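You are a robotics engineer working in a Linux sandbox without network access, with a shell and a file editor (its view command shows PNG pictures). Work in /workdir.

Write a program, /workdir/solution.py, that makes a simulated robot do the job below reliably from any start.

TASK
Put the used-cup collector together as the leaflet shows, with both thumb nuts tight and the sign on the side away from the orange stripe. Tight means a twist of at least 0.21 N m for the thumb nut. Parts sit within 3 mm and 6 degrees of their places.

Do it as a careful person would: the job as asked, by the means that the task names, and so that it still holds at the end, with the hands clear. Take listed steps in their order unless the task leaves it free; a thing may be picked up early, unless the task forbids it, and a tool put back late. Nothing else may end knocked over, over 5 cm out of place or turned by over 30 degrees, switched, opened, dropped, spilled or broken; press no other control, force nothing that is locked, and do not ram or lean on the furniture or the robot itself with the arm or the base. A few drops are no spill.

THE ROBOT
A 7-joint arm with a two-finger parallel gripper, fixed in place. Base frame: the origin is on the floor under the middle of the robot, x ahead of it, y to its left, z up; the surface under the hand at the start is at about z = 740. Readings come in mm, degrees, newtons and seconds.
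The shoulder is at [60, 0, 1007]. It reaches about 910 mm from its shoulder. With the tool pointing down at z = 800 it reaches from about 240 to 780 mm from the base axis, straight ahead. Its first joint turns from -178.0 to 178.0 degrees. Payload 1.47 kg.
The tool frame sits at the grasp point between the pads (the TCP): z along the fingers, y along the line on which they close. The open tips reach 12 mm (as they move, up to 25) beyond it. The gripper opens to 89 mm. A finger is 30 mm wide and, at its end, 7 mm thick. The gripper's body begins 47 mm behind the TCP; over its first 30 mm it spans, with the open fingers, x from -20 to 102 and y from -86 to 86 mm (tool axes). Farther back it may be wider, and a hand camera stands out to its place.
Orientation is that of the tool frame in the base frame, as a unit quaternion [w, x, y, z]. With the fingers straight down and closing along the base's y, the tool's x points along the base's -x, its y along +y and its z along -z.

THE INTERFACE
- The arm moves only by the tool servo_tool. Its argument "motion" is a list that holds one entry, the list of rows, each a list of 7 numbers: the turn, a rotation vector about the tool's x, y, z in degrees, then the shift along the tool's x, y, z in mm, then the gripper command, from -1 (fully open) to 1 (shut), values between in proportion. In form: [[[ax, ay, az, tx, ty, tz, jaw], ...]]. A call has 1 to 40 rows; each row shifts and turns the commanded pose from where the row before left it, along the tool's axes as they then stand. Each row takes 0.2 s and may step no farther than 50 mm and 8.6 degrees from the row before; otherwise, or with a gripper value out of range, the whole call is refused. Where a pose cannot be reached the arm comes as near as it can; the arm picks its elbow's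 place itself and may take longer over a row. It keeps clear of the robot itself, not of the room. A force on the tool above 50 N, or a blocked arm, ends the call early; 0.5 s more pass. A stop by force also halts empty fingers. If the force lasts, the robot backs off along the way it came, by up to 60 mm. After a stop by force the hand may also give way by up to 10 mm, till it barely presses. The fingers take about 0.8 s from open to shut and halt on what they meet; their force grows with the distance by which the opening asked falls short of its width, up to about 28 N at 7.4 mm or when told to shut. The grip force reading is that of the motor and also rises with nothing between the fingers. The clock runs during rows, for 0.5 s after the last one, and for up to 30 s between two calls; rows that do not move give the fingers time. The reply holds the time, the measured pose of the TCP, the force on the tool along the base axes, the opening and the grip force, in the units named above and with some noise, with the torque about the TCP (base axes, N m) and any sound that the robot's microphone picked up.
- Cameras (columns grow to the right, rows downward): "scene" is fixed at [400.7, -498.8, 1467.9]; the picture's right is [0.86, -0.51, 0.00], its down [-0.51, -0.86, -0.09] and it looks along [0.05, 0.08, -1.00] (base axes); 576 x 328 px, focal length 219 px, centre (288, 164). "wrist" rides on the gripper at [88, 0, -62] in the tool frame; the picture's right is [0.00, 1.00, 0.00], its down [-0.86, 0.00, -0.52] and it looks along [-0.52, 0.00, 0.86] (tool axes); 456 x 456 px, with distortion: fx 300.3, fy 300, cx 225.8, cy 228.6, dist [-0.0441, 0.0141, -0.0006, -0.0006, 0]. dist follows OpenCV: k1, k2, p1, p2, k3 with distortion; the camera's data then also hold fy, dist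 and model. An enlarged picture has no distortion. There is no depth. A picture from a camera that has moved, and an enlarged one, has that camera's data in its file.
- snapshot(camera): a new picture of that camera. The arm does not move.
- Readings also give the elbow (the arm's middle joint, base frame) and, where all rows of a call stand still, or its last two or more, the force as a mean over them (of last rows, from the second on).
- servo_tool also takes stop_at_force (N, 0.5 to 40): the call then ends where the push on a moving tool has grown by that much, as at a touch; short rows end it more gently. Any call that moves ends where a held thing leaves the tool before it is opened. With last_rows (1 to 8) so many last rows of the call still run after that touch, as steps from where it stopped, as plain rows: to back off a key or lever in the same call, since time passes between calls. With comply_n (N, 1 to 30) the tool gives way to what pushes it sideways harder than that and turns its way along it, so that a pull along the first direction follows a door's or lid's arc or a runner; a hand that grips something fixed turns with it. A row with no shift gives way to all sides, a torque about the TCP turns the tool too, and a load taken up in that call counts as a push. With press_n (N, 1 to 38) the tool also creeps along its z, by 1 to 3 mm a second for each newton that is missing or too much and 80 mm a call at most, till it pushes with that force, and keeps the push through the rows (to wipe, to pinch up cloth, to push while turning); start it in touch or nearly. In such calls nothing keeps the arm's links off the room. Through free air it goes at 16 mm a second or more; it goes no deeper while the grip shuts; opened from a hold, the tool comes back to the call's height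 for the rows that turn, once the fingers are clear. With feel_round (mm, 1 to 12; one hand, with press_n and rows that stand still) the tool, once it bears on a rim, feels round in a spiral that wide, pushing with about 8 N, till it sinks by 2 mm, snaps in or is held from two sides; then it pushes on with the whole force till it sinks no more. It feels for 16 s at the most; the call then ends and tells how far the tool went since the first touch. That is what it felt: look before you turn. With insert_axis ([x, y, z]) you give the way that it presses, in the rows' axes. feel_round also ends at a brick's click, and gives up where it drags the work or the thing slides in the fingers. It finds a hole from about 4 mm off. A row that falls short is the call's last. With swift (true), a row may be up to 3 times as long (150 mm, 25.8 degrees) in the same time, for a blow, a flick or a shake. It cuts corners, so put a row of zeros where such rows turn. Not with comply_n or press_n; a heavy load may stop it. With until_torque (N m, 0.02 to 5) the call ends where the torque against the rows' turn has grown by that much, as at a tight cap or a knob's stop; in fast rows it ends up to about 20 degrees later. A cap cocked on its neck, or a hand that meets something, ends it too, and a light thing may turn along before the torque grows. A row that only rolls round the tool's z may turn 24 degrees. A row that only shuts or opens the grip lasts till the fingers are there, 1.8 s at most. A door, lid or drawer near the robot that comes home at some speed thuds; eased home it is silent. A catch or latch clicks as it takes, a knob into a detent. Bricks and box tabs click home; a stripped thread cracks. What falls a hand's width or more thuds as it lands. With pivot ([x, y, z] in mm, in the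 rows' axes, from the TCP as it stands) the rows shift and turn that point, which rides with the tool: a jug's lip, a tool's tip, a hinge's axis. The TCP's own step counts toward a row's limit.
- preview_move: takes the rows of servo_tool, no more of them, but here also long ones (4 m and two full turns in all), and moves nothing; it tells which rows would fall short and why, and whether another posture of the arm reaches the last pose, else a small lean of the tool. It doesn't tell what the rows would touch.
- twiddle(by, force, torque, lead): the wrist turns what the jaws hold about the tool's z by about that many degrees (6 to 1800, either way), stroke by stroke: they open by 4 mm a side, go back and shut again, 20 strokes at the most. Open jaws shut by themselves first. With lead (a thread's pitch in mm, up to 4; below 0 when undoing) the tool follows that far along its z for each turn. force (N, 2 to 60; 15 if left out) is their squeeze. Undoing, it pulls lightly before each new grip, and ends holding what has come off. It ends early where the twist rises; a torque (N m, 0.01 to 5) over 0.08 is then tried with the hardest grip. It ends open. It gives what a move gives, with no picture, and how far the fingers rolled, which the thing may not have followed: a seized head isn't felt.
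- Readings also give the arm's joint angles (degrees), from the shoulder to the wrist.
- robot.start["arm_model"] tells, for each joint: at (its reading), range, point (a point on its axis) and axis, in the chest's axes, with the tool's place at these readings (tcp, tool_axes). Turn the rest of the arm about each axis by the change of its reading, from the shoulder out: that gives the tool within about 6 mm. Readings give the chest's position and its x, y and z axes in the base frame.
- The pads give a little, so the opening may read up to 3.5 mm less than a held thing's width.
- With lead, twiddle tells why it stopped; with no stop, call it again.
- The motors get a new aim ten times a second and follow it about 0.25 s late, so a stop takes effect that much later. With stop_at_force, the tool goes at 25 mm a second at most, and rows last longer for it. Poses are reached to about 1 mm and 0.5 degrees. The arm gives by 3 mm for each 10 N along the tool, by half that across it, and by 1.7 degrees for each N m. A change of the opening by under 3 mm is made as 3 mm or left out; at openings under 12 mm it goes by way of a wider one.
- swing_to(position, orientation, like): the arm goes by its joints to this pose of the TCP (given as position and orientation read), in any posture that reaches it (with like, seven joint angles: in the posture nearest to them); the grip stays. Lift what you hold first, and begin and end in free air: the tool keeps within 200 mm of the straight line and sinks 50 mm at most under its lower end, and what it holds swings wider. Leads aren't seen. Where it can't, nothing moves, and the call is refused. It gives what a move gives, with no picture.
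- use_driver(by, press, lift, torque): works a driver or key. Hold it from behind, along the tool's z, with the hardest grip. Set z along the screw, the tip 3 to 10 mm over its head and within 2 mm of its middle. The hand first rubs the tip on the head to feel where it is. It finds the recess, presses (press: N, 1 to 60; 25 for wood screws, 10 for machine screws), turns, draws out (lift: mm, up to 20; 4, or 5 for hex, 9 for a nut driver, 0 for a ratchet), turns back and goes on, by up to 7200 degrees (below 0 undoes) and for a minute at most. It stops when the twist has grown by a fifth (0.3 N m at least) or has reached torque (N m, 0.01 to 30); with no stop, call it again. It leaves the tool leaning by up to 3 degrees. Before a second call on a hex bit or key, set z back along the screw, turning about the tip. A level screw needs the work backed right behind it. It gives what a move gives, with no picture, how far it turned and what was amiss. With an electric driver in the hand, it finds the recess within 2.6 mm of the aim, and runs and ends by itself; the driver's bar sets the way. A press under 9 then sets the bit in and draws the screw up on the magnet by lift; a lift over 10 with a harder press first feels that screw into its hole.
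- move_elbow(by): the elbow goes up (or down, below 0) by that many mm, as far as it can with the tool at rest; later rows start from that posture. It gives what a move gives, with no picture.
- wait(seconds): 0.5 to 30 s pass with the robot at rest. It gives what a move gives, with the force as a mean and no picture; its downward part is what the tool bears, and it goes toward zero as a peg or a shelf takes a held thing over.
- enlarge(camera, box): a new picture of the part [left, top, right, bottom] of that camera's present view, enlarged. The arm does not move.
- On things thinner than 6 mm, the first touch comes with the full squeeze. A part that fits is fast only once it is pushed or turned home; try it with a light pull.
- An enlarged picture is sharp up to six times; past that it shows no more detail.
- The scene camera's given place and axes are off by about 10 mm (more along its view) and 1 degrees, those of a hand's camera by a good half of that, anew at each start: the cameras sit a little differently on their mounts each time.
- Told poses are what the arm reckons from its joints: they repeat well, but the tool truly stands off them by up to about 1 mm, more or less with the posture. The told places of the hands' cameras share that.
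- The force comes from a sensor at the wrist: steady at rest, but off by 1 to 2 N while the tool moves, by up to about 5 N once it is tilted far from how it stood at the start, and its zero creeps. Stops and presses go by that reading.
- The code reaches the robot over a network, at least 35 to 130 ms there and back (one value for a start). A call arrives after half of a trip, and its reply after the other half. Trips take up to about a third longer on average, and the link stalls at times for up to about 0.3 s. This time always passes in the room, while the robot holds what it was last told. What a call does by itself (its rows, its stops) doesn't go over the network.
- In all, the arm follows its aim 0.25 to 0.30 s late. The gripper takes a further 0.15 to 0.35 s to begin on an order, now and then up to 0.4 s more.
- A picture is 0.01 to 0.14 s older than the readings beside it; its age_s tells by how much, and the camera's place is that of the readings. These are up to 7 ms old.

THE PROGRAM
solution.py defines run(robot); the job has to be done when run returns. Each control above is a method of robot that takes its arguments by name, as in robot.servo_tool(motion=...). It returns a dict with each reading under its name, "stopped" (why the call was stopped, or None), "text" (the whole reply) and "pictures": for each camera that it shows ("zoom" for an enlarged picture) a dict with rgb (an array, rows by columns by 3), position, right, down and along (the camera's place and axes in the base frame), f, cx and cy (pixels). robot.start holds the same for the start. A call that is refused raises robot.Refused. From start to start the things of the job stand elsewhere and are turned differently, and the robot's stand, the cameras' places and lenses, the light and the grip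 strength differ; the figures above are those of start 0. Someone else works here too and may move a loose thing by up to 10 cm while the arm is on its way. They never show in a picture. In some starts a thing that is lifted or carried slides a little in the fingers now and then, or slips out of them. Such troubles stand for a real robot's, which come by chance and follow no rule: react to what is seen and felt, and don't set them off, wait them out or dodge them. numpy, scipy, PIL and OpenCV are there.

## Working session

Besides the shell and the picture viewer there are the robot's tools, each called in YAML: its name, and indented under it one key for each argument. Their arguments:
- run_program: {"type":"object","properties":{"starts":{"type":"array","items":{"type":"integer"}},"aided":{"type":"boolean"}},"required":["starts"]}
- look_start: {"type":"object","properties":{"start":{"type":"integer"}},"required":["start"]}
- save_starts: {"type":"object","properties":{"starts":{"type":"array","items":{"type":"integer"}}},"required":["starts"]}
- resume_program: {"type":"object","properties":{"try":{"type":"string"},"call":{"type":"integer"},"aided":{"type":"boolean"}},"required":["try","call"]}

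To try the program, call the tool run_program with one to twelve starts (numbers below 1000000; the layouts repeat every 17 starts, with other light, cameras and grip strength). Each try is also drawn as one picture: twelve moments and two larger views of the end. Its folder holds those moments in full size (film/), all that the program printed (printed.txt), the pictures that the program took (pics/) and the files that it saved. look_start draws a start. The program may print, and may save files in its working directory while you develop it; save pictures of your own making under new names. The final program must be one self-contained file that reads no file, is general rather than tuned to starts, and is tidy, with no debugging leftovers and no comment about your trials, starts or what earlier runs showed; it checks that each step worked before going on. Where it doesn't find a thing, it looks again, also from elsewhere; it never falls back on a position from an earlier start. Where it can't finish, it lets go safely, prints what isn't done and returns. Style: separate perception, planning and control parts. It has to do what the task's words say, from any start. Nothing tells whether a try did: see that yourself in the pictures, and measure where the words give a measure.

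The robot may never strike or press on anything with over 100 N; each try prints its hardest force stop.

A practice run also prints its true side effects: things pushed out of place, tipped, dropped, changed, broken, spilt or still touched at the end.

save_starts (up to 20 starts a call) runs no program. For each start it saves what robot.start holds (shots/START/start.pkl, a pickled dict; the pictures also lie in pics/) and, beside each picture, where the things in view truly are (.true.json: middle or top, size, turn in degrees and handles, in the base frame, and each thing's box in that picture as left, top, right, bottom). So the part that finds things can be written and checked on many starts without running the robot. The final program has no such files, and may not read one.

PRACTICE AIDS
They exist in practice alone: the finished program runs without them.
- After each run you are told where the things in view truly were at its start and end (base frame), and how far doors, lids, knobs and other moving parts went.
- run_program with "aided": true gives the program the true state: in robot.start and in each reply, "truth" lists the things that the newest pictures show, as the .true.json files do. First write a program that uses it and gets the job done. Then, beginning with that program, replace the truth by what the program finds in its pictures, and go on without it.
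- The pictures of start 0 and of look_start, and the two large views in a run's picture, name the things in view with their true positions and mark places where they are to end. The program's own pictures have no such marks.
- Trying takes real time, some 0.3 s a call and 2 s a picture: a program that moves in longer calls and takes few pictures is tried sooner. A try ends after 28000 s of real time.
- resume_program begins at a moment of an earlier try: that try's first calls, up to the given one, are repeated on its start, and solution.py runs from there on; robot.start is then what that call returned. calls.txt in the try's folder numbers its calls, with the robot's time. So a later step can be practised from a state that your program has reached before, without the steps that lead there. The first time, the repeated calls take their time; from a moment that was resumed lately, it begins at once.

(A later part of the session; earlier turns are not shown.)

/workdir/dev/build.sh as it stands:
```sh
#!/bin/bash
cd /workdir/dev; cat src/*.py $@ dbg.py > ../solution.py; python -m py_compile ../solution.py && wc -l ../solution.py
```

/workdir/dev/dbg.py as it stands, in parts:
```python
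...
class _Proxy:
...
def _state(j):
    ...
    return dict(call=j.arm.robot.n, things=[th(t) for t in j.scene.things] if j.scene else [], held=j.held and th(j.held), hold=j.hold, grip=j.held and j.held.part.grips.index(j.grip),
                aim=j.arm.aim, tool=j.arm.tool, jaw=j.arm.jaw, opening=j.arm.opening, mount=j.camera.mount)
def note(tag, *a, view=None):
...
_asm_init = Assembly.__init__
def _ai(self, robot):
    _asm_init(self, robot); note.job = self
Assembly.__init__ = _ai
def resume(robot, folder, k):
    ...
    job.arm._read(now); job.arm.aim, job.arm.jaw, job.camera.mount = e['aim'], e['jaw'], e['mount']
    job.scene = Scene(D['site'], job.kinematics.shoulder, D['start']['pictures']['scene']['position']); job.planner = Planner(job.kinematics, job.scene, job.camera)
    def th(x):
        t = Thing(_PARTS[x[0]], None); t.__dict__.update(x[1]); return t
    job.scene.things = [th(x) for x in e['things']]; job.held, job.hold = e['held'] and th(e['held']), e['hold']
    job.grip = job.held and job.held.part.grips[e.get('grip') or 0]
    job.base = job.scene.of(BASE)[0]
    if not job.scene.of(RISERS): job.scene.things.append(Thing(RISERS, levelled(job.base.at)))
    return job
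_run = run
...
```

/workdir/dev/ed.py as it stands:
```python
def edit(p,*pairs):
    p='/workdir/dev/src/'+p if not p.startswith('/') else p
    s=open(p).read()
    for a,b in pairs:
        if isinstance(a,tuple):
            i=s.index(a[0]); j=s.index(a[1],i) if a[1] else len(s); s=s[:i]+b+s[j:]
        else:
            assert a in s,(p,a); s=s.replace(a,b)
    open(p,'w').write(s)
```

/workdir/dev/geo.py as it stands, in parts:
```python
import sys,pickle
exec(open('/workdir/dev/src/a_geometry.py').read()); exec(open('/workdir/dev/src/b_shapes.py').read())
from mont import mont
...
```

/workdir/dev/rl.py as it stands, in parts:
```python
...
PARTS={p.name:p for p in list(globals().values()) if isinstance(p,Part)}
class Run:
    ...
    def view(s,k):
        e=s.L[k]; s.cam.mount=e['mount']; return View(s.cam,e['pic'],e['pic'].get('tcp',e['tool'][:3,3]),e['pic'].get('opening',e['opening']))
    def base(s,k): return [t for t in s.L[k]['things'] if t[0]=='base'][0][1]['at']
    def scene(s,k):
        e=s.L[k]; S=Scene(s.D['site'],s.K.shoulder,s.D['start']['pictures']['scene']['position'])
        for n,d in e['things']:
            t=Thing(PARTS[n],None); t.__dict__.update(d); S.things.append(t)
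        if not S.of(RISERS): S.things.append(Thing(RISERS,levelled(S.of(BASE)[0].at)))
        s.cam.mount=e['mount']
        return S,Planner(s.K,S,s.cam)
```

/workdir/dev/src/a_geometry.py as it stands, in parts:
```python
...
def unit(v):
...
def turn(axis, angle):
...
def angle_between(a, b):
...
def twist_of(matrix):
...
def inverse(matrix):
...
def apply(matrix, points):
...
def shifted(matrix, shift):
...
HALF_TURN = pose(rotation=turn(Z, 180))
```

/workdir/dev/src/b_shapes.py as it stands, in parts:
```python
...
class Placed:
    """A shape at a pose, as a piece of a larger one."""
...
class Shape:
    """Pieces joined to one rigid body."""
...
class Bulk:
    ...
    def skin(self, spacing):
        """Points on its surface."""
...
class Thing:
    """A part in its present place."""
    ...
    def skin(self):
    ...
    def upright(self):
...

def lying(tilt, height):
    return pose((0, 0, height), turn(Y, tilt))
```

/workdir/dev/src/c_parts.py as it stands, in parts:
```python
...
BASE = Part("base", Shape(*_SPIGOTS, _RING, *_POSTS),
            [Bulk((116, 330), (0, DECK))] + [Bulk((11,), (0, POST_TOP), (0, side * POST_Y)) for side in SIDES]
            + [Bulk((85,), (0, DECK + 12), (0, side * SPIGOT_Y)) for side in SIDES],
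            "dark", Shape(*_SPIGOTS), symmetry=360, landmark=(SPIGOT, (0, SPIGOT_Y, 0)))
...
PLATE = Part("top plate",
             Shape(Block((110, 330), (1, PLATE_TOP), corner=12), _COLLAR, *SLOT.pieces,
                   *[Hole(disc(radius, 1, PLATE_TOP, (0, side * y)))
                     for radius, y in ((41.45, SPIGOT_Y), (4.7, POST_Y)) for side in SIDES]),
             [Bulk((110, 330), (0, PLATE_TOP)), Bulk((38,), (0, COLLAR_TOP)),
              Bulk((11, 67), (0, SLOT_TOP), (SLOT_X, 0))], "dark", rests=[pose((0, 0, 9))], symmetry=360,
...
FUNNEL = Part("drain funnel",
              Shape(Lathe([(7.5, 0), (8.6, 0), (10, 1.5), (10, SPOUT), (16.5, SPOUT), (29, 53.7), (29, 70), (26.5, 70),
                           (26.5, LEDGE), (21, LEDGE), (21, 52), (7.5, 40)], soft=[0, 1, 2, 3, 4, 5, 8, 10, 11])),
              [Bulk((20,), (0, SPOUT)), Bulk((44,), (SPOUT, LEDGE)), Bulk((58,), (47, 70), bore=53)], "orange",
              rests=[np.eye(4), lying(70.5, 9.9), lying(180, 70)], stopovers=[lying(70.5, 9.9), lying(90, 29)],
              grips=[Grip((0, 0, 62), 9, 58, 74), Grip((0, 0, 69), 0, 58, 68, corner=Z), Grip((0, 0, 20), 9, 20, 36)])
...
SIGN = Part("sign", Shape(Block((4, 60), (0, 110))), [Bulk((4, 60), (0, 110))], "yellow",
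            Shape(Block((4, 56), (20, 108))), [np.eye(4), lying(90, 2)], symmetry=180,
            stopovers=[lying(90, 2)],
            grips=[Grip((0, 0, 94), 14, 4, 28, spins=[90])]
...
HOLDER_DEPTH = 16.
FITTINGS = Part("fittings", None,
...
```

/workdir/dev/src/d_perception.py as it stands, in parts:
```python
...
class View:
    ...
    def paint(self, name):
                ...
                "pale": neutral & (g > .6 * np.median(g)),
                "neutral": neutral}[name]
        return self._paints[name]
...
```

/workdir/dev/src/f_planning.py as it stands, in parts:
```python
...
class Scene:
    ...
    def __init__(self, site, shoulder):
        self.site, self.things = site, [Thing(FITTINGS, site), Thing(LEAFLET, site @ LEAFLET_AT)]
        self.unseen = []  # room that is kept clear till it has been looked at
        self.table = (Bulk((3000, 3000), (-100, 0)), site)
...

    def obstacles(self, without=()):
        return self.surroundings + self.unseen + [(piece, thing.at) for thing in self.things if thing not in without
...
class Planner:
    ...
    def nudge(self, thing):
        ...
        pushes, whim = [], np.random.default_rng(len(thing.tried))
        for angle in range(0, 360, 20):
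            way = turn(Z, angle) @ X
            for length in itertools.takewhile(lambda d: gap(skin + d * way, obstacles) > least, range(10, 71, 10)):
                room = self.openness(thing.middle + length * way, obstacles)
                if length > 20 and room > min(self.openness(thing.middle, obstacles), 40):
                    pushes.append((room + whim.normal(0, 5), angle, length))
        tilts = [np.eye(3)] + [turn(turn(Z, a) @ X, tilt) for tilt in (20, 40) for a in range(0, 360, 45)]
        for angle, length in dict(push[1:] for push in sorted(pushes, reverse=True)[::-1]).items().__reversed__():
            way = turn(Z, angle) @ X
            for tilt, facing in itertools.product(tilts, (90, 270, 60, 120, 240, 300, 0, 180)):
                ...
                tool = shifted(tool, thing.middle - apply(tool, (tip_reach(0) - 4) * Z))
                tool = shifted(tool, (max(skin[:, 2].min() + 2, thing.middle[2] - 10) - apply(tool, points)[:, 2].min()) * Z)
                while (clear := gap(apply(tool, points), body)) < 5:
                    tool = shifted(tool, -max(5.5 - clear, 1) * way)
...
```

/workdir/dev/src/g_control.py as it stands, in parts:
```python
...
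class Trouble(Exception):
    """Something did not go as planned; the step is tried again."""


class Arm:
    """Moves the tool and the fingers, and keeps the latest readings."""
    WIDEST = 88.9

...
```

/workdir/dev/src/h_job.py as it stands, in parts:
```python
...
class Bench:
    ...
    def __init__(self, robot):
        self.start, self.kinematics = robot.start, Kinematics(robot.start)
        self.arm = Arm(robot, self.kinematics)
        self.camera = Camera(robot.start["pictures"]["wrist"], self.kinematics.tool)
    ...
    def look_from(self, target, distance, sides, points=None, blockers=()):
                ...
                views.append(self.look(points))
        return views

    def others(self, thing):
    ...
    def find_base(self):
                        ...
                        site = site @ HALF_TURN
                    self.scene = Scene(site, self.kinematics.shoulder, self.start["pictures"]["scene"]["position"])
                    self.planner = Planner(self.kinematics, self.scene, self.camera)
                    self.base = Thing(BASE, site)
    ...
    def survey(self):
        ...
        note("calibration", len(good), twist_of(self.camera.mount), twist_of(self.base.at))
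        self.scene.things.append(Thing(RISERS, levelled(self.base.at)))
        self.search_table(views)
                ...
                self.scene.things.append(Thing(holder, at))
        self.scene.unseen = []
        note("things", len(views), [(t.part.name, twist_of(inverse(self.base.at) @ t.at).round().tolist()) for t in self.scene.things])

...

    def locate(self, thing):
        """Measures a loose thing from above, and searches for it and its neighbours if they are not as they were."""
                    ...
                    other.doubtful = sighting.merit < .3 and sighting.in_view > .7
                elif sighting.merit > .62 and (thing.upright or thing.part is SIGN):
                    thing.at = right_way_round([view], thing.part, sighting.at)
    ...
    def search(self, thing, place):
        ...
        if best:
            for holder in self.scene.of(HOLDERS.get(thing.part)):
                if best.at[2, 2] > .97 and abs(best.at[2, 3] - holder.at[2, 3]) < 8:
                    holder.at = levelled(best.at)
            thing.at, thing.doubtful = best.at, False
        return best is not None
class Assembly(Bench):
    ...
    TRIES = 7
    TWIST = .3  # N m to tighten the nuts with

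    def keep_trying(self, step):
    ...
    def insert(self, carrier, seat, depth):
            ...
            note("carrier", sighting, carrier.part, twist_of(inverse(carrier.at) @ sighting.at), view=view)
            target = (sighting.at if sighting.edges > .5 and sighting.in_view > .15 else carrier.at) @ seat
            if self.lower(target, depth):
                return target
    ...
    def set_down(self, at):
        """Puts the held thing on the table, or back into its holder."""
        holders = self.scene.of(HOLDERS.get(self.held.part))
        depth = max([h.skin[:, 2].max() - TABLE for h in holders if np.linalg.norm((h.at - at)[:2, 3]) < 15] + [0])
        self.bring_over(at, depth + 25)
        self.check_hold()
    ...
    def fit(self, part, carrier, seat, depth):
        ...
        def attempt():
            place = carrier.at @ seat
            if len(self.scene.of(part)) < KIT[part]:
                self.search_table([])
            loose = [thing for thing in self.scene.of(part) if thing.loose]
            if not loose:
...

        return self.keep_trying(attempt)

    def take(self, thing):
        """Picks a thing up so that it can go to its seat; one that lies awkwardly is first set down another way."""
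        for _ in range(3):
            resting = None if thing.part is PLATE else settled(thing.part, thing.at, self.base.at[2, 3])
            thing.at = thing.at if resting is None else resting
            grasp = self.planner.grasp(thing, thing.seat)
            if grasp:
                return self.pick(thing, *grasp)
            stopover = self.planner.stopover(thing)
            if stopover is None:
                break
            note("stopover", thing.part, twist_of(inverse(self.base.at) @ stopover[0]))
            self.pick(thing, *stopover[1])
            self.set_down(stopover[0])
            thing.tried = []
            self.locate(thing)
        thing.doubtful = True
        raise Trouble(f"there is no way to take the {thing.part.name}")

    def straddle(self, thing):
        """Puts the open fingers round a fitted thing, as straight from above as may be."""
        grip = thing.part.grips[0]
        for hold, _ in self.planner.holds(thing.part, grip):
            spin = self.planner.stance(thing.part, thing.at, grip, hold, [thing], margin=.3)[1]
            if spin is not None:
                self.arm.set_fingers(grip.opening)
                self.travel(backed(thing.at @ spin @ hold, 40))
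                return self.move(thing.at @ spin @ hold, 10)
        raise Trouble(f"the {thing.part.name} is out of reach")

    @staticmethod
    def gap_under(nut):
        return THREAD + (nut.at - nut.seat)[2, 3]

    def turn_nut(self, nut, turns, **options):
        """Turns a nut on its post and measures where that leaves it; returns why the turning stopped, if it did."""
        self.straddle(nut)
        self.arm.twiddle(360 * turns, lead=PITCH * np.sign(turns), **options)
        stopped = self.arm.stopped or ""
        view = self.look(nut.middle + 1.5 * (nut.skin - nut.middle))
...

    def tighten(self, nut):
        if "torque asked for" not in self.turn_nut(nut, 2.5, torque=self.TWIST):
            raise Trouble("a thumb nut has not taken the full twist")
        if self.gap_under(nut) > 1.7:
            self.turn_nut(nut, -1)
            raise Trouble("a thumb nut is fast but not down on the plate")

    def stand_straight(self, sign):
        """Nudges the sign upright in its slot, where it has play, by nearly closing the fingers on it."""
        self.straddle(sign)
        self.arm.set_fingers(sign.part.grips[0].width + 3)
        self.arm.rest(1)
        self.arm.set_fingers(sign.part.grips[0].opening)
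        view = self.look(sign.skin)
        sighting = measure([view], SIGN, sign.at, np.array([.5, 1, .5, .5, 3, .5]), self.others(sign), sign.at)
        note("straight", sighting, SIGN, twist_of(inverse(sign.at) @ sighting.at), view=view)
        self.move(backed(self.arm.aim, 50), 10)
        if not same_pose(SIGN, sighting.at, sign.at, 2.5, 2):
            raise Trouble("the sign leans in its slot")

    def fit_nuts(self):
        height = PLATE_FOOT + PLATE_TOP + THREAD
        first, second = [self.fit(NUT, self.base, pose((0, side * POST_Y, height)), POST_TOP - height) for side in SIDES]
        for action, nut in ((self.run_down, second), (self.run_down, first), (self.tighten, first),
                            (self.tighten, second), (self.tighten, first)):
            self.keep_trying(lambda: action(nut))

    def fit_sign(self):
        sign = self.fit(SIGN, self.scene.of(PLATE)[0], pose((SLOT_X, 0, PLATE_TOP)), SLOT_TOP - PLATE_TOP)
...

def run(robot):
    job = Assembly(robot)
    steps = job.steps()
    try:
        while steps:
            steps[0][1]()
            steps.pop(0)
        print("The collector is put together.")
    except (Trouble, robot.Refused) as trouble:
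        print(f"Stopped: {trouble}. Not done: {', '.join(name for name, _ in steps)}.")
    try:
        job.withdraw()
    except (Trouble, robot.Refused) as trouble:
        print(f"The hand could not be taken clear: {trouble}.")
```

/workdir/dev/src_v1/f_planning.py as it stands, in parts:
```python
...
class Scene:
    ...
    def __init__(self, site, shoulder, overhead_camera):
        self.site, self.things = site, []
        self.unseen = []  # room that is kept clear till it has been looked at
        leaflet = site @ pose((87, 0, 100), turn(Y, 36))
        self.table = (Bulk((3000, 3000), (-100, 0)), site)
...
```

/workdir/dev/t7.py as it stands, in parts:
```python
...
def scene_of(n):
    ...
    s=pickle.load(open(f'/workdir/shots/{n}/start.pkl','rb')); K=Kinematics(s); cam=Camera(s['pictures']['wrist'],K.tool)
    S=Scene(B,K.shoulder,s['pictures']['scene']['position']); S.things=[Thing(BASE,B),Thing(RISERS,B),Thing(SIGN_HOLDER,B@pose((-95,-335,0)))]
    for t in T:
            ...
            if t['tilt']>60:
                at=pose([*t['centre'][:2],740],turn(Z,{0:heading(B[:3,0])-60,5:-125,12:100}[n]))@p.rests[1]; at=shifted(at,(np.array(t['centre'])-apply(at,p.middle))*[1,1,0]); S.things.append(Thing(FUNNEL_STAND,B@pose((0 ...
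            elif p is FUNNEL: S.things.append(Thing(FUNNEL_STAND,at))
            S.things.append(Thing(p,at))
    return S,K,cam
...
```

```bash
cd /workdir/dev; cat > e1.py <<'EOF'
from ed import edit
edit('f_planning.py',
(('''        for angle in range(0, 360, 20):
            way = turn(Z, angle) @ X
            for length in''','''        tilts = [np.eye(3)]'''),
'''        for angle in range(0, 360, 20):
            way = turn(Z, angle) @ X
            lengths = itertools.takewhile(lambda d: gap(skin + d * way, obstacles) > least, range(10, 71, 10))
            room, length = max(((self.openness(thing.middle + d * way, obstacles), d) for d in lengths if d > 20),
                               default=(0, 0))
            if length and room > min(self.openness(thing.middle, obstacles), 40):
                pushes.append((room + whim.normal(0, 5), angle, length))
'''),
('''        for angle, length in dict(push[1:] for push in sorted(pushes, reverse=True)[::-1]).items().__reversed__():
''','''        height = max(skin[:, 2].min() + 3, thing.middle[2] - 10)
        for _, angle, length in sorted(pushes, reverse=True):
'''),
('''                tool = shifted(tool, (max(skin[:, 2].min() + 2, thing.middle[2] - 10) - apply(tool, points)[:, 2].min()) * Z)
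''','''                tool = shifted(tool, (height - apply(tool, points)[:, 2].min()) * Z)
'''),
('''    def obstacles(self, without=()):''','''    def built(self):
        """The base, and what is fitted on it."""
        return self.of(BASE) + [thing for thing in self.things if thing.part in KIT and not thing.loose]

    def obstacles(self, without=()):'''),
)
edit('b_shapes.py',
('''def lying(tilt, height):''','''def joined(things):
    """One part made of these things, in the frame of the first."""
    whole = copy.copy(things[0].part)
    whole.shape = Shape(*[Placed(thing.part.shape, inverse(things[0].at) @ thing.at) for thing in things])
    whole.paint, whole.landmark = "any", None
    return whole


def lying(tilt, height):'''))
edit('d_perception.py',
('''                "neutral": neutral}[name]''','''                "neutral": neutral,
                "any": g > 0}[name]'''))
edit('g_control.py',
('''    """Something did not go as planned; the step is tried again."""
''','''    """Something did not go as planned; the step is tried again."""


class Setback(Exception):
    """An earlier step has come undone."""
'''))
edit('h_job.py',
('''                    self.scene = Scene(site, self.kinematics.shoulder, self.start["pictures"]["scene"]["position"])
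''','''                    self.camera.set_balance(view, apply(sighting.at, BASE.flecks))
                    self.scene = Scene(site, self.kinematics.shoulder)
'''),
('''                    return view
        raise Trouble("the base is nowhere''','''                    return self.look()
        raise Trouble("the base is nowhere'''),
('''        self.start, self.kinematics = robot.start, Kinematics(robot.start)
''','''        self.kinematics = Kinematics(robot.start)
'''),
(('''        self.scene.things.append(Thing(RISERS''','''        self.scene.unseen = []
'''),'''        self.scene.place_fittings(levelled(self.base.at))
        self.search_table(views)
'''),
(('''            for holder in self.scene.of(HOLDERS''','''            thing.at, thing.doubtful = best.at'''),''),
('''sighting.merit > .62 and (thing.upright or thing.part is SIGN):''',
 '''sighting.merit > (.5 if thing.part.size > 100 else .6) and (thing.upright or thing.part is SIGN):'''),
(('''        holders = self.scene.of(HOLDERS''','''        self.bring_over(at, depth + 25)'''),
'''        depth = HOLDER_DEPTH if self.held.part is SIGN and at[2, 2] > .97 else 0
'''),
('''    def locate(self, thing):''','''    def check_collector(self):
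        """Sees that the base stands where it stood, following it if not, and that what was fitted is still on it."""
        built = self.scene.built()
        whole, rest = joined(built), [thing for thing in self.scene.things if thing not in built]
        middle, views = apply(self.base.at, 60 * Z), []
        for sides in self.ALL_SIDES[:1], self.ALL_SIDES[1:]:
            views += self.look_from(middle, 400, sides)
            guesses = [self.base.at]
            if len(views) > 1:
                ways = [pose(self.base.at[2, 3] * Z, self.base.at[:3, :3] @ turn(Z, a)) for a in range(-32, 33, 4)]
                guesses += candidates(views, whole, ways, grid(pose(middle * [1, 1, 0]), (-120, 121), (-120, 121), 6), 6, 2)
            best = max((measure(views, whole, guess, slack(4, .1, .02, 2), rest) for guess in guesses if views),
                       key=lambda sighting: sighting.merit, default=None)
            if best: note("collector", best, whole, twist_of(inverse(self.base.at) @ best.at), view=views[-1])
            if best and best.merit > (.55 if len(views) == 1 else .4):
                break
        else:
            raise Trouble("the base is nowhere to be seen")
        if not same_pose(BASE, best.at, self.base.at, 1.2, .5):
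            self.scene.shift_built(best.at @ inverse(self.base.at))
        for thing in built[1:] if self.scene.of(PLATE)[0].loose else ():
            sighting = measure(views, thing.part, thing.at, slack(1, 1, 1, 1), self.others(thing))
            note("still there", sighting, thing.part)
            if sighting.edges < .35 and sighting.in_view > .3:
                thing.loose = thing.doubtful = True
                raise Setback(f"the {thing.part.name} has left its place")

    def locate(self, thing):'''),
('''            place = carrier.at @ seat
            if len(self.scene.of(part)) < KIT[part]:
                self.search_table([])
''','''            if sum(thing.part in KIT for thing in self.scene.things) < sum(KIT.values()):
                self.search_table([])
            self.check_collector()
            place = carrier.at @ seat
'''),
('''        return self.keep_trying(attempt)
''','''        fitted = [thing for thing in self.scene.of(part)
                  if not thing.loose and np.linalg.norm((thing.at - carrier.at @ seat)[:2, 3]) < 10]
        return fitted[0] if fitted else self.keep_trying(attempt)
'''),
(('''    def take(self, thing):''','''    def straddle('''),
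'''    def take(self, thing):
        """Picks a thing up so that it can go to its seat.

        One that lies awkwardly is first set down another way, or pushed into the open.
        """
        for _ in range(6):
            resting = None if thing.part is PLATE else settled(thing.part, thing.at, self.base.at[2, 3])
            thing.at = thing.at if resting is None else resting
            if grasp := self.planner.grasp(thing, thing.seat):
                return self.pick(thing, *grasp)
            if stopover := self.planner.stopover(thing):
                note("stopover", thing.part, twist_of(inverse(self.base.at) @ stopover[0]))
                self.pick(thing, *stopover[1])
                self.set_down(stopover[0])
                thing.tried = []
            elif push := self.planner.nudge(thing):
                self.push(thing, *push)
            else:
                break
            self.locate(thing)
        thing.doubtful = True
        raise Trouble(f"there is no way to take the {thing.part.name}")

    def push(self, thing, first, last):
        """Pushes a thing along gently with the shut fingers."""
        way = (last - first)[:3, 3]
        thing.tried.append(first)
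        self.arm.set_fingers(0)
        self.travel(shifted(first, 50 * Z))
        thing.doubtful = True
        if self.arm.feel(first, 3):
            self.arm.feel(last, 5)
            thing.at = shifted(thing.at, (self.arm.tool - first)[:3, 3])
            self.move(shifted(self.arm.aim, -3 * unit(way)), 3)
        note("pushed", thing.part, way, (self.arm.tool - first)[:3, 3], self.arm.stopped, view=self.look())
        self.move(shifted(self.arm.aim, 50 * Z), 10)
        self.arm.set_fingers(Arm.WIDEST)

'''),
(('''    def tighten(self, nut):''','''    def fit_nuts('''),
'''    def tighten(self, nut):
        stopped = self.turn_nut(nut, 2.5, torque=self.TWIST)
        told = re.search(r"about ([\\d.]+) N m", stopped)
        if "torque asked for" not in stopped and not (told and float(told[1]) >= self.LEAST_TWIST):
            raise Trouble("a thumb nut has not taken the full twist")
        if self.gap_under(nut) > 2.3:
            self.turn_nut(nut, -1)
            raise Trouble("a thumb nut is fast but not down on the plate")

    def stand_straight(self, sign):
        """The sign has play in its slot: while it leans, one finger eases it just past upright."""
        self.straddle(sign)
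        around, across, grip = self.arm.aim, sign.at[:3, 0], SIGN.grips[0]
        for remaining in range(4, -1, -1):
            view = self.look(sign.skin)
            sighting = measure([view], SIGN, sign.at, np.array([.5, 1, .5, .5, 3, .5]), self.others(sign), sign.at)
            lean = 90 - angle_between(sighting.at[:3, 2], across)
            note("straight", sighting, SIGN, lean, twist_of(inverse(sign.at) @ sighting.at), view=view)
            if abs(lean) < 2.5 or not remaining:
                break
            way, touch = -np.sign(lean) * across, (grip.opening - grip.width) / 2
            self.move(shifted(around, (touch - 7) * way), 3)
            self.move(shifted(around, (touch + 1.9) * way), .7)
            self.move(around, 3)
            self.arm.rest(2)
        self.move(backed(self.arm.aim, 50), 10)

'''),
('''    TWIST = .3  # N m to tighten the nuts with
''','''    TWIST, LEAST_TWIST = .3, .25  # N m: what the nuts are tightened with, and the least that passes
'''),
(('''def run(robot):''',None),'''def run(robot):
    job = Assembly(robot)
    steps, done, setbacks = job.steps(), 0, 0
    while done < len(steps):
        try:
            steps[done][1]()
            done += 1
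        except (Setback, Trouble, robot.Refused) as trouble:
            if not isinstance(trouble, Setback) or setbacks == job.TRIES:
                print(f"Stopped: {trouble}. Not done: {', '.join(name for name, _ in steps[done:])}.")
                break
            print(f"Going back: {trouble}.")
            done, setbacks = 2, setbacks + 1
    else:
        print("The collector is put together.")
    try:
        job.withdraw()
    except (Trouble, robot.Refused) as trouble:
        print(f"The hand could not be taken clear: {trouble}.")
'''),
('''            target = (sighting.at if sighting.edges > .5 and sighting.in_view > .15 else carrier.at) @ seat
''','''            shows = sighting.edges > .5 and sighting.in_view > .15
            if not shows:
                whole = measure([view], joined(self.scene.built()), self.base.at, slack(1.2, .3, .1, .2), [self.held])
                note("whole", whole, BASE)
                if whole.edges < .25 and whole.in_view > .1:
                    raise Trouble("the collector is not where it was")
            target = (sighting.at if shows else carrier.at) @ seat
'''),
)
edit('f_planning.py',
('''        self.site, self.things = site, [Thing(FITTINGS, site), Thing(LEAFLET, site @ LEAFLET_AT)]
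''','''        self.site, self.things = site, []
        self.place_fittings(site)
'''),
('''    def built(self):''','''    def place_fittings(self, at):
        self.things[:2] = Thing(FITTINGS, at), Thing(LEAFLET, at @ LEAFLET_AT)

    def built(self):'''),
('''    def obstacles(self, without=()):''','''    def shift_built(self, shift):
        """Notes that the base has moved with all that is on it."""
        for thing in self.built():
            thing.at = shift @ thing.at
        for thing in self.things:
            thing.seat = None if thing.seat is None else shift @ thing.seat

    def obstacles(self, without=()):'''))
edit('/workdir/dev/dbg.py',
("Scene(D['site'], job.kinematics.shoulder, D['start']['pictures']['scene']['position'])","Scene(D['site'], job.kinematics.shoulder)"),
("job.scene.things = [th(x) for x in e['things']];","job.scene.things = [th(x) for x in e['things'] if x[0] in _PARTS]; job.camera.balance = e.get('balance', job.camera.balance);"),
("    if not job.scene.of(RISERS): job.scene.things.append(Thing(RISERS, levelled(job.base.at)))\n",
 "    if not job.scene.of(FITTINGS): job.scene.things[:0] = [None, None]; job.scene.place_fittings(levelled(job.base.at) if job.base.at[:3, 0] @ D['site'][:3, 0] > 0 else levelled(job.base.at) @ HALF_TURN)\n"),
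("mount=j.camera.mount)","mount=j.camera.mount, balance=j.camera.balance)"),
("    _asm_init(self, robot); note.job = self","    _asm_init(self, robot); note.job = self; self.start = robot.start"),
)
edit('/workdir/dev/rl.py',
(("    def scene(s,k):",None),'''    def scene(s,k):
        e=s.L[k]; S=Scene(s.D['site'],s.K.shoulder)
        if any(n=='fittings' for n,d in e['things']): S.things=[]
        for n,d in e['things']:
            if n in PARTS: t=Thing(PARTS[n],None); t.__dict__.update(d); S.things.append(t)
        s.cam.mount=e['mount']
        return S,Planner(s.K,S,s.cam)
'''),
("e=s.L[k]; s.cam.mount=e['mount']; return","e=s.L[k]; s.cam.mount=e['mount']; s.cam.balance=e.get('balance',s.cam.balance); return"))
edit('/workdir/dev/t7.py',
("S=Scene(B,K.shoulder,s['pictures']['scene']['position']); S.things=[Thing(BASE,B),Thing(RISERS,B),Thing(SIGN_HOLDER,B@pose((-95,-335,0)))]","S=Scene(B,K.shoulder); S.things+=[Thing(BASE,B)]"),
("; S.things.append(Thing(FUNNEL_STAND,B@pose((0,-333,0))))",""),
("            elif p is FUNNEL: S.things.append(Thing(FUNNEL_STAND,at))\n",""))
EOF
python e1.py && ./build.sh && (time python t7.py 0 1 2 3 4 5 6 7 8 > t7a.txt & time python t7.py 9 10 11 12 13 14 15 16 > t7b.txt; wait; cat t7a.txt t7b.txt); python t19.py
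```

```text
1985 ../solution.py
0 ttle 0>0 r1@233(2,1)|tube 0>0 r1@202(2,1)|tube 0>0 r1@246(1,1)|late 0>0 r1@202(1,1)| nut 0>0 r1@187(1,0)| nut 0>0 r1@175(1,1)|nnel 14>70 r1@189(2,1)|iner 0>0 r1@197(2,0)|sign 0>0 r1@144(0,1)
1 ttle 0>0 r1@269(2,1)|tube 0>0 r1@286(1,1)|tube 0>0 r1@246(1,1)|late 0>0 r1@162(1,1)| nut 0>0 r1@187(1,0)| nut 0>0 r1@187(1,0)|nnel 0>0 r1@233(2,0)|iner 0>0 r1@237(2,0)|sign 0>0 r1@144(0,1)
2 ttle 0>0 r1@246(2,1)|tube 0>0 r1@286(0,1)|tube 19>19 r1@246(3,1)|late 0>0 r1@162(1,1)| nut 0>0 r1@187(1,0)| nut 0>0 r1@227(1,0)|nnel 39>39 r1@231(4,1)|iner 0>0 r1@197(3,0)|sign 0>0 r1@224(0,0)
3 ttle 0>0 r1@269(1,1)|tube 0>0 r1@286(2,1)|tube 0>0 r1@166(0,1)|late 0>0 r1@162(1,1)| nut 0>0 r1@187(1,0)| nut 0>0 r1@187(1,1)|nnel 0>0 r1@221(2,0)|iner 0>0 r1@197(2,0)|sign 0>0 r1@144(0,1)
4 ttle 0>0 r1@269(2,1)|tube 0>0 r1@286(1,1)|tube 0>0 r1@206(0,1)|late 0>0 r1@189(0,1)| nut 0>0 r1@187(1,0)| nut 0>0 r1@187(1,0)|nnel 29>29 r1@251(3,1)|iner 0>0 r1@184(2,0)|sign 0>0 r1@184(0,1)
5 ttle 0>0 r1@233(3,1)|tube 0>0 r1@286(2,1)|tube 0>0 r1@166(1,1)|late 0>0 r1@153(0,1)| nut 0>0 r1@187(1,0)| nut 0>0 r1@187(1,0)|nnel 40>29 r1@199(2,0)|iner 9>9 r2@156(1,1)|sign 0>0 r1@144(0,1)
6 ttle 0>0 r1@304(1,1)|tube 0>0 r1@286(0,1)|tube 0>0 r1@286(0,1)|late 0>0 r1@162(1,1)| nut 0>0 r1@187(1,0)| nut 0>0 r1@227(1,1)|nnel 9>9 r1@257(1,0)|iner 0>0 r1@184(3,0)|sign 0>0 r1@184(0,1)
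7 ttle 0>0 r1@269(2,1)|tube 0>0 r1@286(1,1)|tube 0>0 r1@206(1,1)|late 0>0 r1@162(0,1)| nut 0>0 r1@147(1,0)| nut 9>9 r1@227(1,0)|nnel 0>0 r1@234(2,1)|iner 0>0 r1@197(3,0)|sign 0>0 r1@144(0,1)
8 ttle 0>0 r1@233(2,1)|tube 0>0 r1@286(1,1)|tube 0>0 r1@206(0,1)|late 0>0 r1@153(0,1)| nut 0>0 r1@187(1,0)| nut 9>9 r1@187(1,1)|nnel 0>0 r1@274(2,0)|iner 0>0 r1@197(2,0)|sign 0>0 r1@144(0,1)
9 ttle 0>0 r1@233(2,1)|tube 0>0 r1@286(1,1)|tube 0>0 r1@166(2,1)|late 0>0 r1@202(0,1)| nut 0>0 r1@147(1,1)| nut 0>0 r1@187(1,1)|nnel 9>9 r1@221(2,1)|iner 0>0 r1@197(2,0)|sign 0>0 r1@184(0,1)
10 ttle 0>0 r1@269(1,1)|tube 0>0 r1@286(0,1)|tube 0>0 r1@166(2,1)|late 0>0 r1@162(1,1)| nut 0>0 r1@187(1,0)| nut 0>0 r1@187(1,0)|nnel 29>29 r1@291(2,0)|iner 0>0 r1@197(2,0)|sign 0>0 r1@184(0,1)
11 ttle 0>0 r1@269(1,1)|tube 0>0 r1@238(0,1)|tube 0>0 r1@166(1,1)|late 0>0 r1@162(1,1)| nut 0>0 r1@187(1,0)| nut 9>9 r1@227(1,1)|nnel 0>0 r1@221(2,1)|iner 0>0 r1@157(2,0)|sign 0>0 r1@144(0,1)
12 ttle 0>0 r1@326(2,1)|tube 0>0 r1@286(1,1)|tube 0>0 r1@166(1,1)|late 4>4 r1@122(0,1)| nut 0>0 r1@187(1,0)| nut 0>0 r1@246(1,1)|nnel 10>59 r1@190(1,1)|iner 0>0 r1@197(3,0)|sign 0>0 r1@144(0,1)
13 ttle 0>0 r1@340(2,1)|tube 0>0 r1@286(0,0)|tube 0>0 r1@206(0,1)|late 0>0 r1@162(1,1)| nut 0>0 r1@187(1,0)| nut 0>0 r1@227(1,0)|nnel 19>19 r1@185(4,1)|iner 0>0 r1@197(2,0)|sign 0>0 r1@264(0,0)
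14 ttle 0>0 r1@304(1,1)|tube 0>0 r1@286(0,1)|tube 0>0 r1@273(1,0)|late 0>0 r1@162(1,1)| nut 0>0 r1@139(1,0)| nut 0>0 r1@227(1,0)|nnel 9>9 r1@221(3,0)|iner 0>0 r1@197(2,0)|sign 0>0 r1@264(0,0)
15 ttle 0>0 r1@269(2,1)|tube 0>0 r1@273(1,0)|tube 0>0 r1@206(0,1)|late 0>0 r1@153(1,1)| nut 0>0 r1@187(1,0)| nut 0>0 r1@187(1,0)|nnel 9>9 r1@221(3,0)|iner 0>0 r1@197(1,0)|sign 0>0 r1@264(0,0)
16 ttle 0>0 r1@340(2,1)|tube 0>0 r1@286(1,1)|tube 0>0 r1@246(1,1)|late 0>0 r1@162(1,1)| nut 0>0 r1@187(1,0)| nut 0>0 r1@187(1,0)|nnel 0>0 r1@234(1,0)|iner 9>9 r1@196(3,0)|sign 0>0 r1@224(0,0)
[1. 1. 1.] ['005_zoom', '008_zoom', '012_zoom', '016_zoom']
[[49.08 49.45 51.65]
 [41.18 41.   42.88]
 [45.53 45.69 46.96]
 [57.25 56.66 58.96]
 [45.94 45.67 47.97]
 [43.1  42.74 44.9 ]] 89.99155 (np.float64(0.925), np.float64(1.0))
0.9222070603116141 0.9434523809523809 0.9222070603116141
[11.13 12.38 14.46] [26.   36.84 38.42]
real	2m3.371s
user	2m2.594s
sys	0m0.092s

real	2m24.387s
user	2m23.508s
sys	0m0.089s
```

```bash
cd /workdir/dev; python - <<'EOF'
from ed import edit
edit('h_job.py',("for thing in built[1:] if self.scene.of(PLATE)[0].loose else ():","for thing in () if any(thing.part is PLATE for thing in built) else built[1:]:"))
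EOF
./build.sh
```

```text
1985 ../solution.py
```

run_program:
  starts: [111,112,113,115,116,117,118,119]

```text
start 111: the program ran to its end; ended at 970 s after 398 calls; force stops 0; side effects: none; picture: runs/035_start111/film.png
truly, at the start (base frame, mm): drain bottle middle [236.0, -576.0, 800.0], turned -133.0 degrees; top plate middle [377.0, -226.0, 757.0], turned -133.0 degrees; cup tube middle [598.0, -6.0, 805.0], turned -134.0 degrees; cup tube middle [726.0, -193.0, 805.0], turned 65.0 degrees; drain funnel middle [327.0, -670.0, 775.0], turned -44.0 degrees; strainer middle [215.0, -424.0, 752.0], turned -149.0 degrees; cup sign middle [128.0, -531.0, 795.0], turned -135.0 degrees; thumb nut middle [162.0, -323.0, 747.0], turned -36.0 degrees; thumb nut middle [134.0, -399.0, 747.0], turned -50.0 degrees; cup collector base middle [431.0, -361.0, 824.0], turned -135.0 degrees; cup collector leaflet middle [561.0, -491.0, 973.0], turned -135.0 degrees
truly, at the end (base frame, mm): top plate middle [431.0, -361.0, 895.0], turned -135.0 degrees; cup tube middle [489.0, -303.0, 819.0], turned -18.0 degrees; cup tube middle [373.0, -418.0, 819.0], turned -175.0 degrees; drain funnel middle [432.0, -362.0, 903.0], turned 94.0 degrees; strainer middle [432.0, -362.0, 939.0], turned -29.0 degrees; cup sign middle [464.0, -394.0, 945.0], turned -135.0 degrees; thumb nut middle [535.0, -257.0, 897.0], turned -124.0 degrees; thumb nut middle [327.0, -464.0, 897.0], turned -147.0 degrees; cup collector leaflet middle [561.0, -491.0, 973.0], turned -135.0 degrees; cup collector base middle [431.0, -361.0, 824.0], turned -135.0 degrees
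truly, parts that move: brown tea-break box left inner wall turns from 90 (shut) to 0 (open) degrees: 0 at the start, 0 to 0 on the way, 0 at the end; brown tea-break box left wall top turns from 90 (shut) to 0 (open) degrees: 0 at the start, 0 to 0 on the way, 0 at the end; brown tea-break box left back ear turns from 90 (shut) to 0 (open) degrees: 0 at the start, 0 to 0 on the way, 0 at the end; brown tea-break box left lid wing turns from 90 (shut) to 0 (open) degrees: 0 at the start, 0 to 0 on the way, 0 at the end; brown tea-break box left outer wall turns from 90 (shut) to 0 (open) degrees: -0 at the start, -0 to -0 on the way, -0 at the end
The collector is put together.
real 1318 s, cpu 101 s

start 112: the program ran to its end; ended at 1207 s after 541 calls; force stops 0; side effects: none; picture: runs/035_start112/film.png
truly, at the start (base frame, mm): drain bottle middle [253.0, -533.0, 800.0], turned -41.0 degrees; top plate middle [315.0, -244.0, 761.0], turned -135.0 degrees; cup tube middle [637.0, -28.0, 805.0], turned 29.0 degrees; cup tube middle [711.0, -210.0, 805.0], turned 84.0 degrees; drain funnel middle [377.0, -721.0, 775.0], turned 153.0 degrees; strainer middle [209.0, -455.0, 752.0], turned -147.0 degrees; cup sign middle [128.0, -531.0, 795.0], turned -135.0 degrees; thumb nut middle [128.0, -436.0, 747.0], turned -124.0 degrees; thumb nut middle [61.0, -496.0, 747.0], turned 128.0 degrees; green tea pack middle [-35.0, -615.0, 749.0], turned -131.0 degrees; cup collector base middle [431.0, -361.0, 824.0], turned -135.0 degrees; cup collector leaflet middle [561.0, -491.0, 973.0], turned -135.0 degrees
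truly, at the end (base frame, mm): top plate middle [432.0, -361.0, 895.0], turned -135.0 degrees; cup tube middle [489.0, -303.0, 819.0], turned -2.0 degrees; cup tube middle [374.0, -419.0, 819.0], turned 12.0 degrees; drain funnel middle [432.0, -361.0, 903.0], turned -57.0 degrees; strainer middle [432.0, -362.0, 939.0], turned 6.0 degrees; cup sign middle [465.0, -394.0, 945.0], turned -135.0 degrees; thumb nut middle [327.0, -465.0, 897.0], turned -164.0 degrees; thumb nut middle [535.0, -257.0, 897.0], turned -48.0 degrees; cup collector leaflet middle [561.0, -491.0, 973.0], turned -135.0 degrees; cup collector base middle [431.0, -361.0, 824.0], turned -135.0 degrees
truly, parts that move: brown tea-break box left inner wall turns from 90 (shut) to 0 (open) degrees: 0 at the start, 0 to 0 on the way, 0 at the end; brown tea-break box left wall top turns from 90 (shut) to 0 (open) degrees: 0 at the start, 0 to 0 on the way, 0 at the end; brown tea-break box left back ear turns from 90 (shut) to 0 (open) degrees: 0 at the start, 0 to 0 on the way, 0 at the end; brown tea-break box left outer wall turns from 90 (shut) to 0 (open) degrees: -0 at the start, -0 to -0 on the way, -0 at the end; brown tea-break box left lid wing turns from 90 (shut) to 0 (open) degrees: 0 at the start, 0 to 0 on the way, 0 at the end; brown tea-break box left front ear turns from 90 (shut) to 0 (open) degrees: -0 at the start, -0 to -0 on the way, -0 at the end
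Trying again: the arm was stopped on its way (stopped in row 7: the held thing left the tool; the commanded pose is now the measured one).
Trying again: the arm was stopped on its way (the held thing left the tool; the commanded pose is now the measured one).
The collector is put together.
real 1508 s, cpu 166 s

start 113: the program ran to its end; ended at 1495 s after 651 calls; force stops 0; side effects: ct float was pushed out of place; picture: runs/035_start113/film.png
truly, at the start (base frame, mm): drain bottle middle [212.0, -519.0, 800.0], turned -139.0 degrees; top plate middle [243.0, -244.0, 761.0], turned -132.0 degrees; cup tube middle [437.0, -82.0, 805.0], turned 145.0 degrees; cup tube middle [645.0, -130.0, 805.0], turned 137.0 degrees; drain funnel middle [116.0, -561.0, 775.0], turned -32.0 degrees; strainer middle [181.0, -674.0, 752.0], turned -154.0 degrees; cup sign middle [57.0, -531.0, 795.0], turned -135.0 degrees; thumb nut middle [162.0, -481.0, 747.0], turned 57.0 degrees; thumb nut middle [28.0, -500.0, 747.0], turned -95.0 degrees; green tea pack middle [-106.0, -615.0, 749.0], turned -131.0 degrees; brown tea-break box left inner wall middle [-278.0, -621.0, 741.0], turned to 0.0 degrees (shut 90.0, open 0.0); brown tea-break box left wall top middle [-303.0, -645.0, 741.0], turned to 0.0 degrees (shut 90.0, open 0.0)
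truly, at the end (base frame, mm): top plate middle [360.0, -361.0, 895.0], turned -135.0 degrees; cup tube middle [303.0, -418.0, 819.0], turned 54.0 degrees; cup tube middle [419.0, -302.0, 819.0], turned -39.0 degrees; drain funnel middle [361.0, -361.0, 903.0], turned 43.0 degrees; strainer middle [361.0, -362.0, 939.0], turned 161.0 degrees; cup sign middle [391.0, -391.0, 945.0], turned 45.0 degrees; thumb nut middle [256.0, -465.0, 897.0], turned 0.0 degrees; thumb nut middle [464.0, -257.0, 897.0], turned 71.0 degrees; cup collector leaflet middle [490.0, -491.0, 973.0], turned -135.0 degrees; cup collector base middle [360.0, -361.0, 824.0], turned -135.0 degrees
truly, parts that move: brown tea-break box left inner wall turns from 90 (shut) to 0 (open) degrees: 0 at the start, 0 to 0 on the way, 0 at the end; brown tea-break box left wall top turns from 90 (shut) to 0 (open) degrees: 0 at the start, 0 to 0 on the way, 0 at the end; brown tea-break box left back ear turns from 90 (shut) to 0 (open) degrees: 0 at the start, 0 to 0 on the way, 0 at the end; brown tea-break box left outer wall turns from 90 (shut) to 0 (open) degrees: -0 at the start, -0 to -0 on the way, -0 at the end; brown tea-break box left lid wing turns from 90 (shut) to 0 (open) degrees: 0 at the start, 0 to 0 on the way, 0 at the end; brown tea-break box left front ear turns from 90 (shut) to 0 (open) degrees: -0 at the start, -0 to -0 on the way, -0 at the end
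Trying again: the arm was stopped on its way (the held thing left the tool; the commanded pose is now the measured one).
Trying again: the sign does not go in.
The collector is put together.
real 1856 s, cpu 229 s

start 115: the program ran to its end; ended at 936 s after 403 calls; force stops 0; side effects: none; picture: runs/035_start115/film.png
truly, at the start (base frame, mm): drain bottle middle [244.0, -627.0, 800.0], turned 120.0 degrees; top plate middle [279.0, -350.0, 761.0], turned -135.0 degrees; cup tube middle [571.0, -87.0, 805.0], turned 170.0 degrees; cup tube middle [600.0, -268.0, 805.0], turned 100.0 degrees; drain funnel middle [256.0, -765.0, 775.0], turned -28.0 degrees; strainer middle [178.0, -574.0, 752.0], turned -104.0 degrees; cup sign middle [93.0, -637.0, 795.0], turned -135.0 degrees; thumb nut middle [97.0, -486.0, 747.0], turned 118.0 degrees; thumb nut middle [149.0, -664.0, 747.0], turned -146.0 degrees; green tea pack middle [-71.0, -721.0, 749.0], turned -131.0 degrees
truly, at the end (base frame, mm): top plate middle [396.0, -467.0, 895.0], turned -135.0 degrees; cup tube middle [454.0, -408.0, 819.0], turned -85.0 degrees; cup tube middle [338.0, -525.0, 819.0], turned -139.0 degrees; drain funnel middle [396.0, -468.0, 903.0], turned -74.0 degrees; strainer middle [397.0, -469.0, 939.0], turned -149.0 degrees; cup sign middle [428.0, -500.0, 945.0], turned -135.0 degrees; thumb nut middle [500.0, -363.0, 897.0], turned 106.0 degrees; thumb nut middle [292.0, -571.0, 897.0], turned 120.0 degrees; cup collector leaflet middle [524.0, -596.0, 973.0], turned -136.0 degrees; cup collector base middle [396.0, -467.0, 824.0], turned -135.0 degrees
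truly, parts that move: brown tea-break box left inner wall turns from 90 (shut) to 0 (open) degrees: 0 at the start, 0 to 0 on the way, 0 at the end; brown tea-break box left wall top turns from 90 (shut) to 0 (open) degrees: 0 at the start, 0 to 0 on the way, 0 at the end; brown tea-break box left lid wing turns from 90 (shut) to 0 (open) degrees: 0 at the start, 0 to 0 on the way, 0 at the end; brown tea-break box left back ear turns from 90 (shut) to 0 (open) degrees: 0 at the start, 0 to 0 on the way, 0 at the end; brown tea-break box left outer wall turns from 90 (shut) to 0 (open) degrees: -0 at the start, -0 to -0 on the way, -0 at the end
The collector is put together.
real 1294 s, cpu 99 s

start 116: the program ran to its end; ended at 1021 s after 452 calls; force stops 0; side effects: none; picture: runs/035_start116/film.png
truly, at the start (base frame, mm): drain bottle middle [222.0, -612.0, 800.0], turned -27.0 degrees; top plate middle [279.0, -350.0, 761.0], turned -135.0 degrees; cup tube middle [509.0, -143.0, 805.0], turned 15.0 degrees; cup tube middle [676.0, -342.0, 805.0], turned -135.0 degrees; drain funnel middle [208.0, -743.0, 775.0], turned -75.0 degrees; strainer middle [163.0, -566.0, 752.0], turned -135.0 degrees; cup sign middle [93.0, -637.0, 795.0], turned -135.0 degrees; thumb nut middle [108.0, -473.0, 747.0], turned 138.0 degrees; thumb nut middle [63.0, -594.0, 747.0], turned -72.0 degrees; cup collector base middle [396.0, -467.0, 824.0], turned -135.0 degrees; cup collector leaflet middle [531.0, -591.0, 973.0], turned -135.0 degrees; tap bonnet middle [707.0, -113.0, 763.0], turned -135.0 degrees
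truly, at the end (base frame, mm): top plate middle [395.0, -467.0, 895.0], turned -135.0 degrees; cup tube middle [453.0, -409.0, 819.0], turned -45.0 degrees; cup tube middle [338.0, -524.0, 819.0], turned 75.0 degrees; drain funnel middle [395.0, -468.0, 903.0], turned -177.0 degrees; strainer middle [396.0, -468.0, 939.0], turned -90.0 degrees; cup sign middle [426.0, -497.0, 945.0], turned -135.0 degrees; thumb nut middle [292.0, -571.0, 897.0], turned 161.0 degrees; thumb nut middle [500.0, -363.0, 897.0], turned 64.0 degrees; cup collector leaflet middle [531.0, -591.0, 973.0], turned -135.0 degrees; cup collector base middle [396.0, -467.0, 824.0], turned -135.0 degrees
truly, parts that move: brown tea-break box left inner wall turns from 90 (shut) to 0 (open) degrees: 0 at the start, 0 to 0 on the way, 0 at the end
Trying again: the drain funnel is not where it was.
The collector is put together.
real 1370 s, cpu 136 s

start 117: the program ran to its end; ended at 1040 s after 437 calls; force stops 0; side effects: none; picture: runs/035_start117/film.png
truly, at the start (base frame, mm): drain bottle middle [128.0, -605.0, 800.0], turned -10.0 degrees; top plate middle [216.0, -357.0, 761.0], turned -139.0 degrees; cup tube middle [430.0, -205.0, 805.0], turned 5.0 degrees; cup tube middle [600.0, -300.0, 805.0], turned 131.0 degrees; drain funnel middle [179.0, -715.0, 775.0], turned 48.0 degrees; strainer middle [70.0, -670.0, 752.0], turned 166.0 degrees; cup sign middle [22.0, -637.0, 795.0], turned -135.0 degrees; thumb nut middle [48.0, -568.0, 747.0], turned -94.0 degrees; thumb nut middle [-12.0, -545.0, 747.0], turned -129.0 degrees; cup collector base middle [325.0, -467.0, 824.0], turned -135.0 degrees
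truly, at the end (base frame, mm): top plate middle [326.0, -466.0, 895.0], turned -135.0 degrees; cup tube middle [267.0, -524.0, 819.0], turned -159.0 degrees; cup tube middle [383.0, -408.0, 819.0], turned -155.0 degrees; drain funnel middle [325.0, -466.0, 903.0], turned 45.0 degrees; strainer middle [325.0, -466.0, 939.0], turned -89.0 degrees; cup sign middle [356.0, -497.0, 945.0], turned -135.0 degrees; thumb nut middle [221.0, -570.0, 897.0], turned -26.0 degrees; thumb nut middle [429.0, -362.0, 898.0], turned 126.0 degrees; cup collector leaflet middle [455.0, -597.0, 973.0], turned -135.0 degrees; cup collector base middle [325.0, -466.0, 824.0], turned -135.0 degrees
truly, parts that move: brown tea-break box left inner wall turns from 90 (shut) to 0 (open) degrees: 0 at the start, 0 to 0 on the way, 0 at the end; brown tea-break box left outer wall turns from 90 (shut) to 0 (open) degrees: -0 at the start, -0 to -0 on the way, -0 at the end; brown tea-break box left back ear turns from 90 (shut) to 0 (open) degrees: 0 at the start, 0 to 0 on the way, 0 at the end; brown tea-break box left lid wing turns from 90 (shut) to 0 (open) degrees: 0 at the start, 0 to 0 on the way, 0 at the end
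The collector is put together.
real 1426 s, cpu 122 s

start 118: the program ran to its end; ended at 1103 s after 477 calls; force stops 0; side effects: none; picture: runs/035_start118/film.png
truly, at the start (base frame, mm): drain bottle middle [234.0, -586.0, 800.0], turned -26.0 degrees; top plate middle [315.0, -315.0, 761.0], turned -135.0 degrees; cup tube middle [557.0, -57.0, 805.0], turned 65.0 degrees; cup tube middle [588.0, -217.0, 805.0], turned 42.0 degrees; drain funnel middle [51.0, -597.0, 775.0], turned -177.0 degrees; strainer middle [234.0, -704.0, 752.0], turned 123.0 degrees; cup sign middle [128.0, -602.0, 795.0], turned -135.0 degrees; thumb nut middle [151.0, -514.0, 747.0], turned -141.0 degrees; thumb nut middle [112.0, -454.0, 747.0], turned -17.0 degrees; tap bonnet middle [742.0, -78.0, 763.0], turned -135.0 degrees; cup collector base middle [431.0, -431.0, 824.0], turned -135.0 degrees; grey tap button middle [735.0, 14.0, 748.0], turned -135.0 degrees; cup collector leaflet middle [565.0, -554.0, 973.0], turned -135.0 degrees
truly, at the end (base frame, mm): drain bottle middle [431.0, -431.0, 814.0], turned 2.0 degrees; top plate middle [430.0, -431.0, 895.0], turned -135.0 degrees; cup tube middle [488.0, -373.0, 819.0], turned 97.0 degrees; cup tube middle [373.0, -489.0, 819.0], turned 102.0 degrees; drain funnel middle [431.0, -431.0, 903.0], turned -102.0 degrees; strainer middle [431.0, -432.0, 939.0], turned 93.0 degrees; cup sign middle [464.0, -465.0, 945.0], turned 45.0 degrees; thumb nut middle [327.0, -535.0, 897.0], turned 103.0 degrees; thumb nut middle [535.0, -327.0, 897.0], turned -50.0 degrees; cup collector leaflet middle [565.0, -554.0, 973.0], turned -135.0 degrees; cup collector base middle [431.0, -431.0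, 824.0], turned -135.0 degrees
truly, parts that move: brown tea-break box left inner wall turns from 90 (shut) to 0 (open) degrees: 0 at the start, 0 to 0 on the way, 0 at the end
Trying again: the arm was stopped on its way (the held thing left the tool; the commanded pose is now the measured one).
The collector is put together.
real 1389 s, cpu 147 s

start 119: the program ran to its end; ended at 992 s after 431 calls; force stops 0; side effects: none; picture: runs/035_start119/film.png
truly, at the start (base frame, mm): drain bottle middle [173.0, -573.0, 800.0], turned -164.0 degrees; top plate middle [220.0, -269.0, 761.0], turned 44.0 degrees; cup tube middle [388.0, -100.0, 805.0], turned -139.0 degrees; cup tube middle [614.0, -239.0, 805.0], turned 16.0 degrees; drain funnel middle [81.0, -691.0, 759.0], turned -26.0 degrees; strainer middle [23.0, -477.0, 752.0], turned -57.0 degrees; cup sign middle [22.0, -567.0, 795.0], turned -135.0 degrees; thumb nut middle [111.0, -524.0, 747.0], turned -105.0 degrees; thumb nut middle [60.0, -407.0, 747.0], turned -39.0 degrees; cup collector base middle [325.0, -396.0, 824.0], turned -135.0 degrees; cup collector leaflet middle [455.0, -526.0, 973.0], turned -135.0 degrees
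truly, at the end (base frame, mm): top plate middle [326.0, -396.0, 895.0], turned -135.0 degrees; cup tube middle [268.0, -454.0, 819.0], turned -168.0 degrees; cup tube middle [383.0, -338.0, 819.0], turned 1.0 degrees; drain funnel middle [326.0, -397.0, 903.0], turned 45.0 degrees; strainer middle [326.0, -397.0, 939.0], turned 78.0 degrees; cup sign middle [358.0, -429.0, 945.0], turned -135.0 degrees; thumb nut middle [221.0, -500.0, 897.0], turned 9.0 degrees; thumb nut middle [429.0, -292.0, 897.0], turned 108.0 degrees; cup collector leaflet middle [455.0, -526.0, 973.0], turned -135.0 degrees; cup collector base middle [325.0, -396.0, 824.0], turned -135.0 degrees
truly, parts that move: brown tea-break box left inner wall turns from 90 (shut) to 0 (open) degrees: 0 at the start, 0 to 0 on the way, 0 at the end; brown tea-break box left back ear turns from 90 (shut) to 0 (open) degrees: 0 at the start, 0 to 0 on the way, 0 at the end; brown tea-break box left wall top turns from 90 (shut) to 0 (open) degrees: 0 at the start, 0 to 0 on the way, 0 at the end; brown tea-break box left outer wall turns from 90 (shut) to 0 (open) degrees: -0 at the start, -0 to -0 on the way, -0 at the end
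The collector is put together.
real 1278 s, cpu 124 s
```

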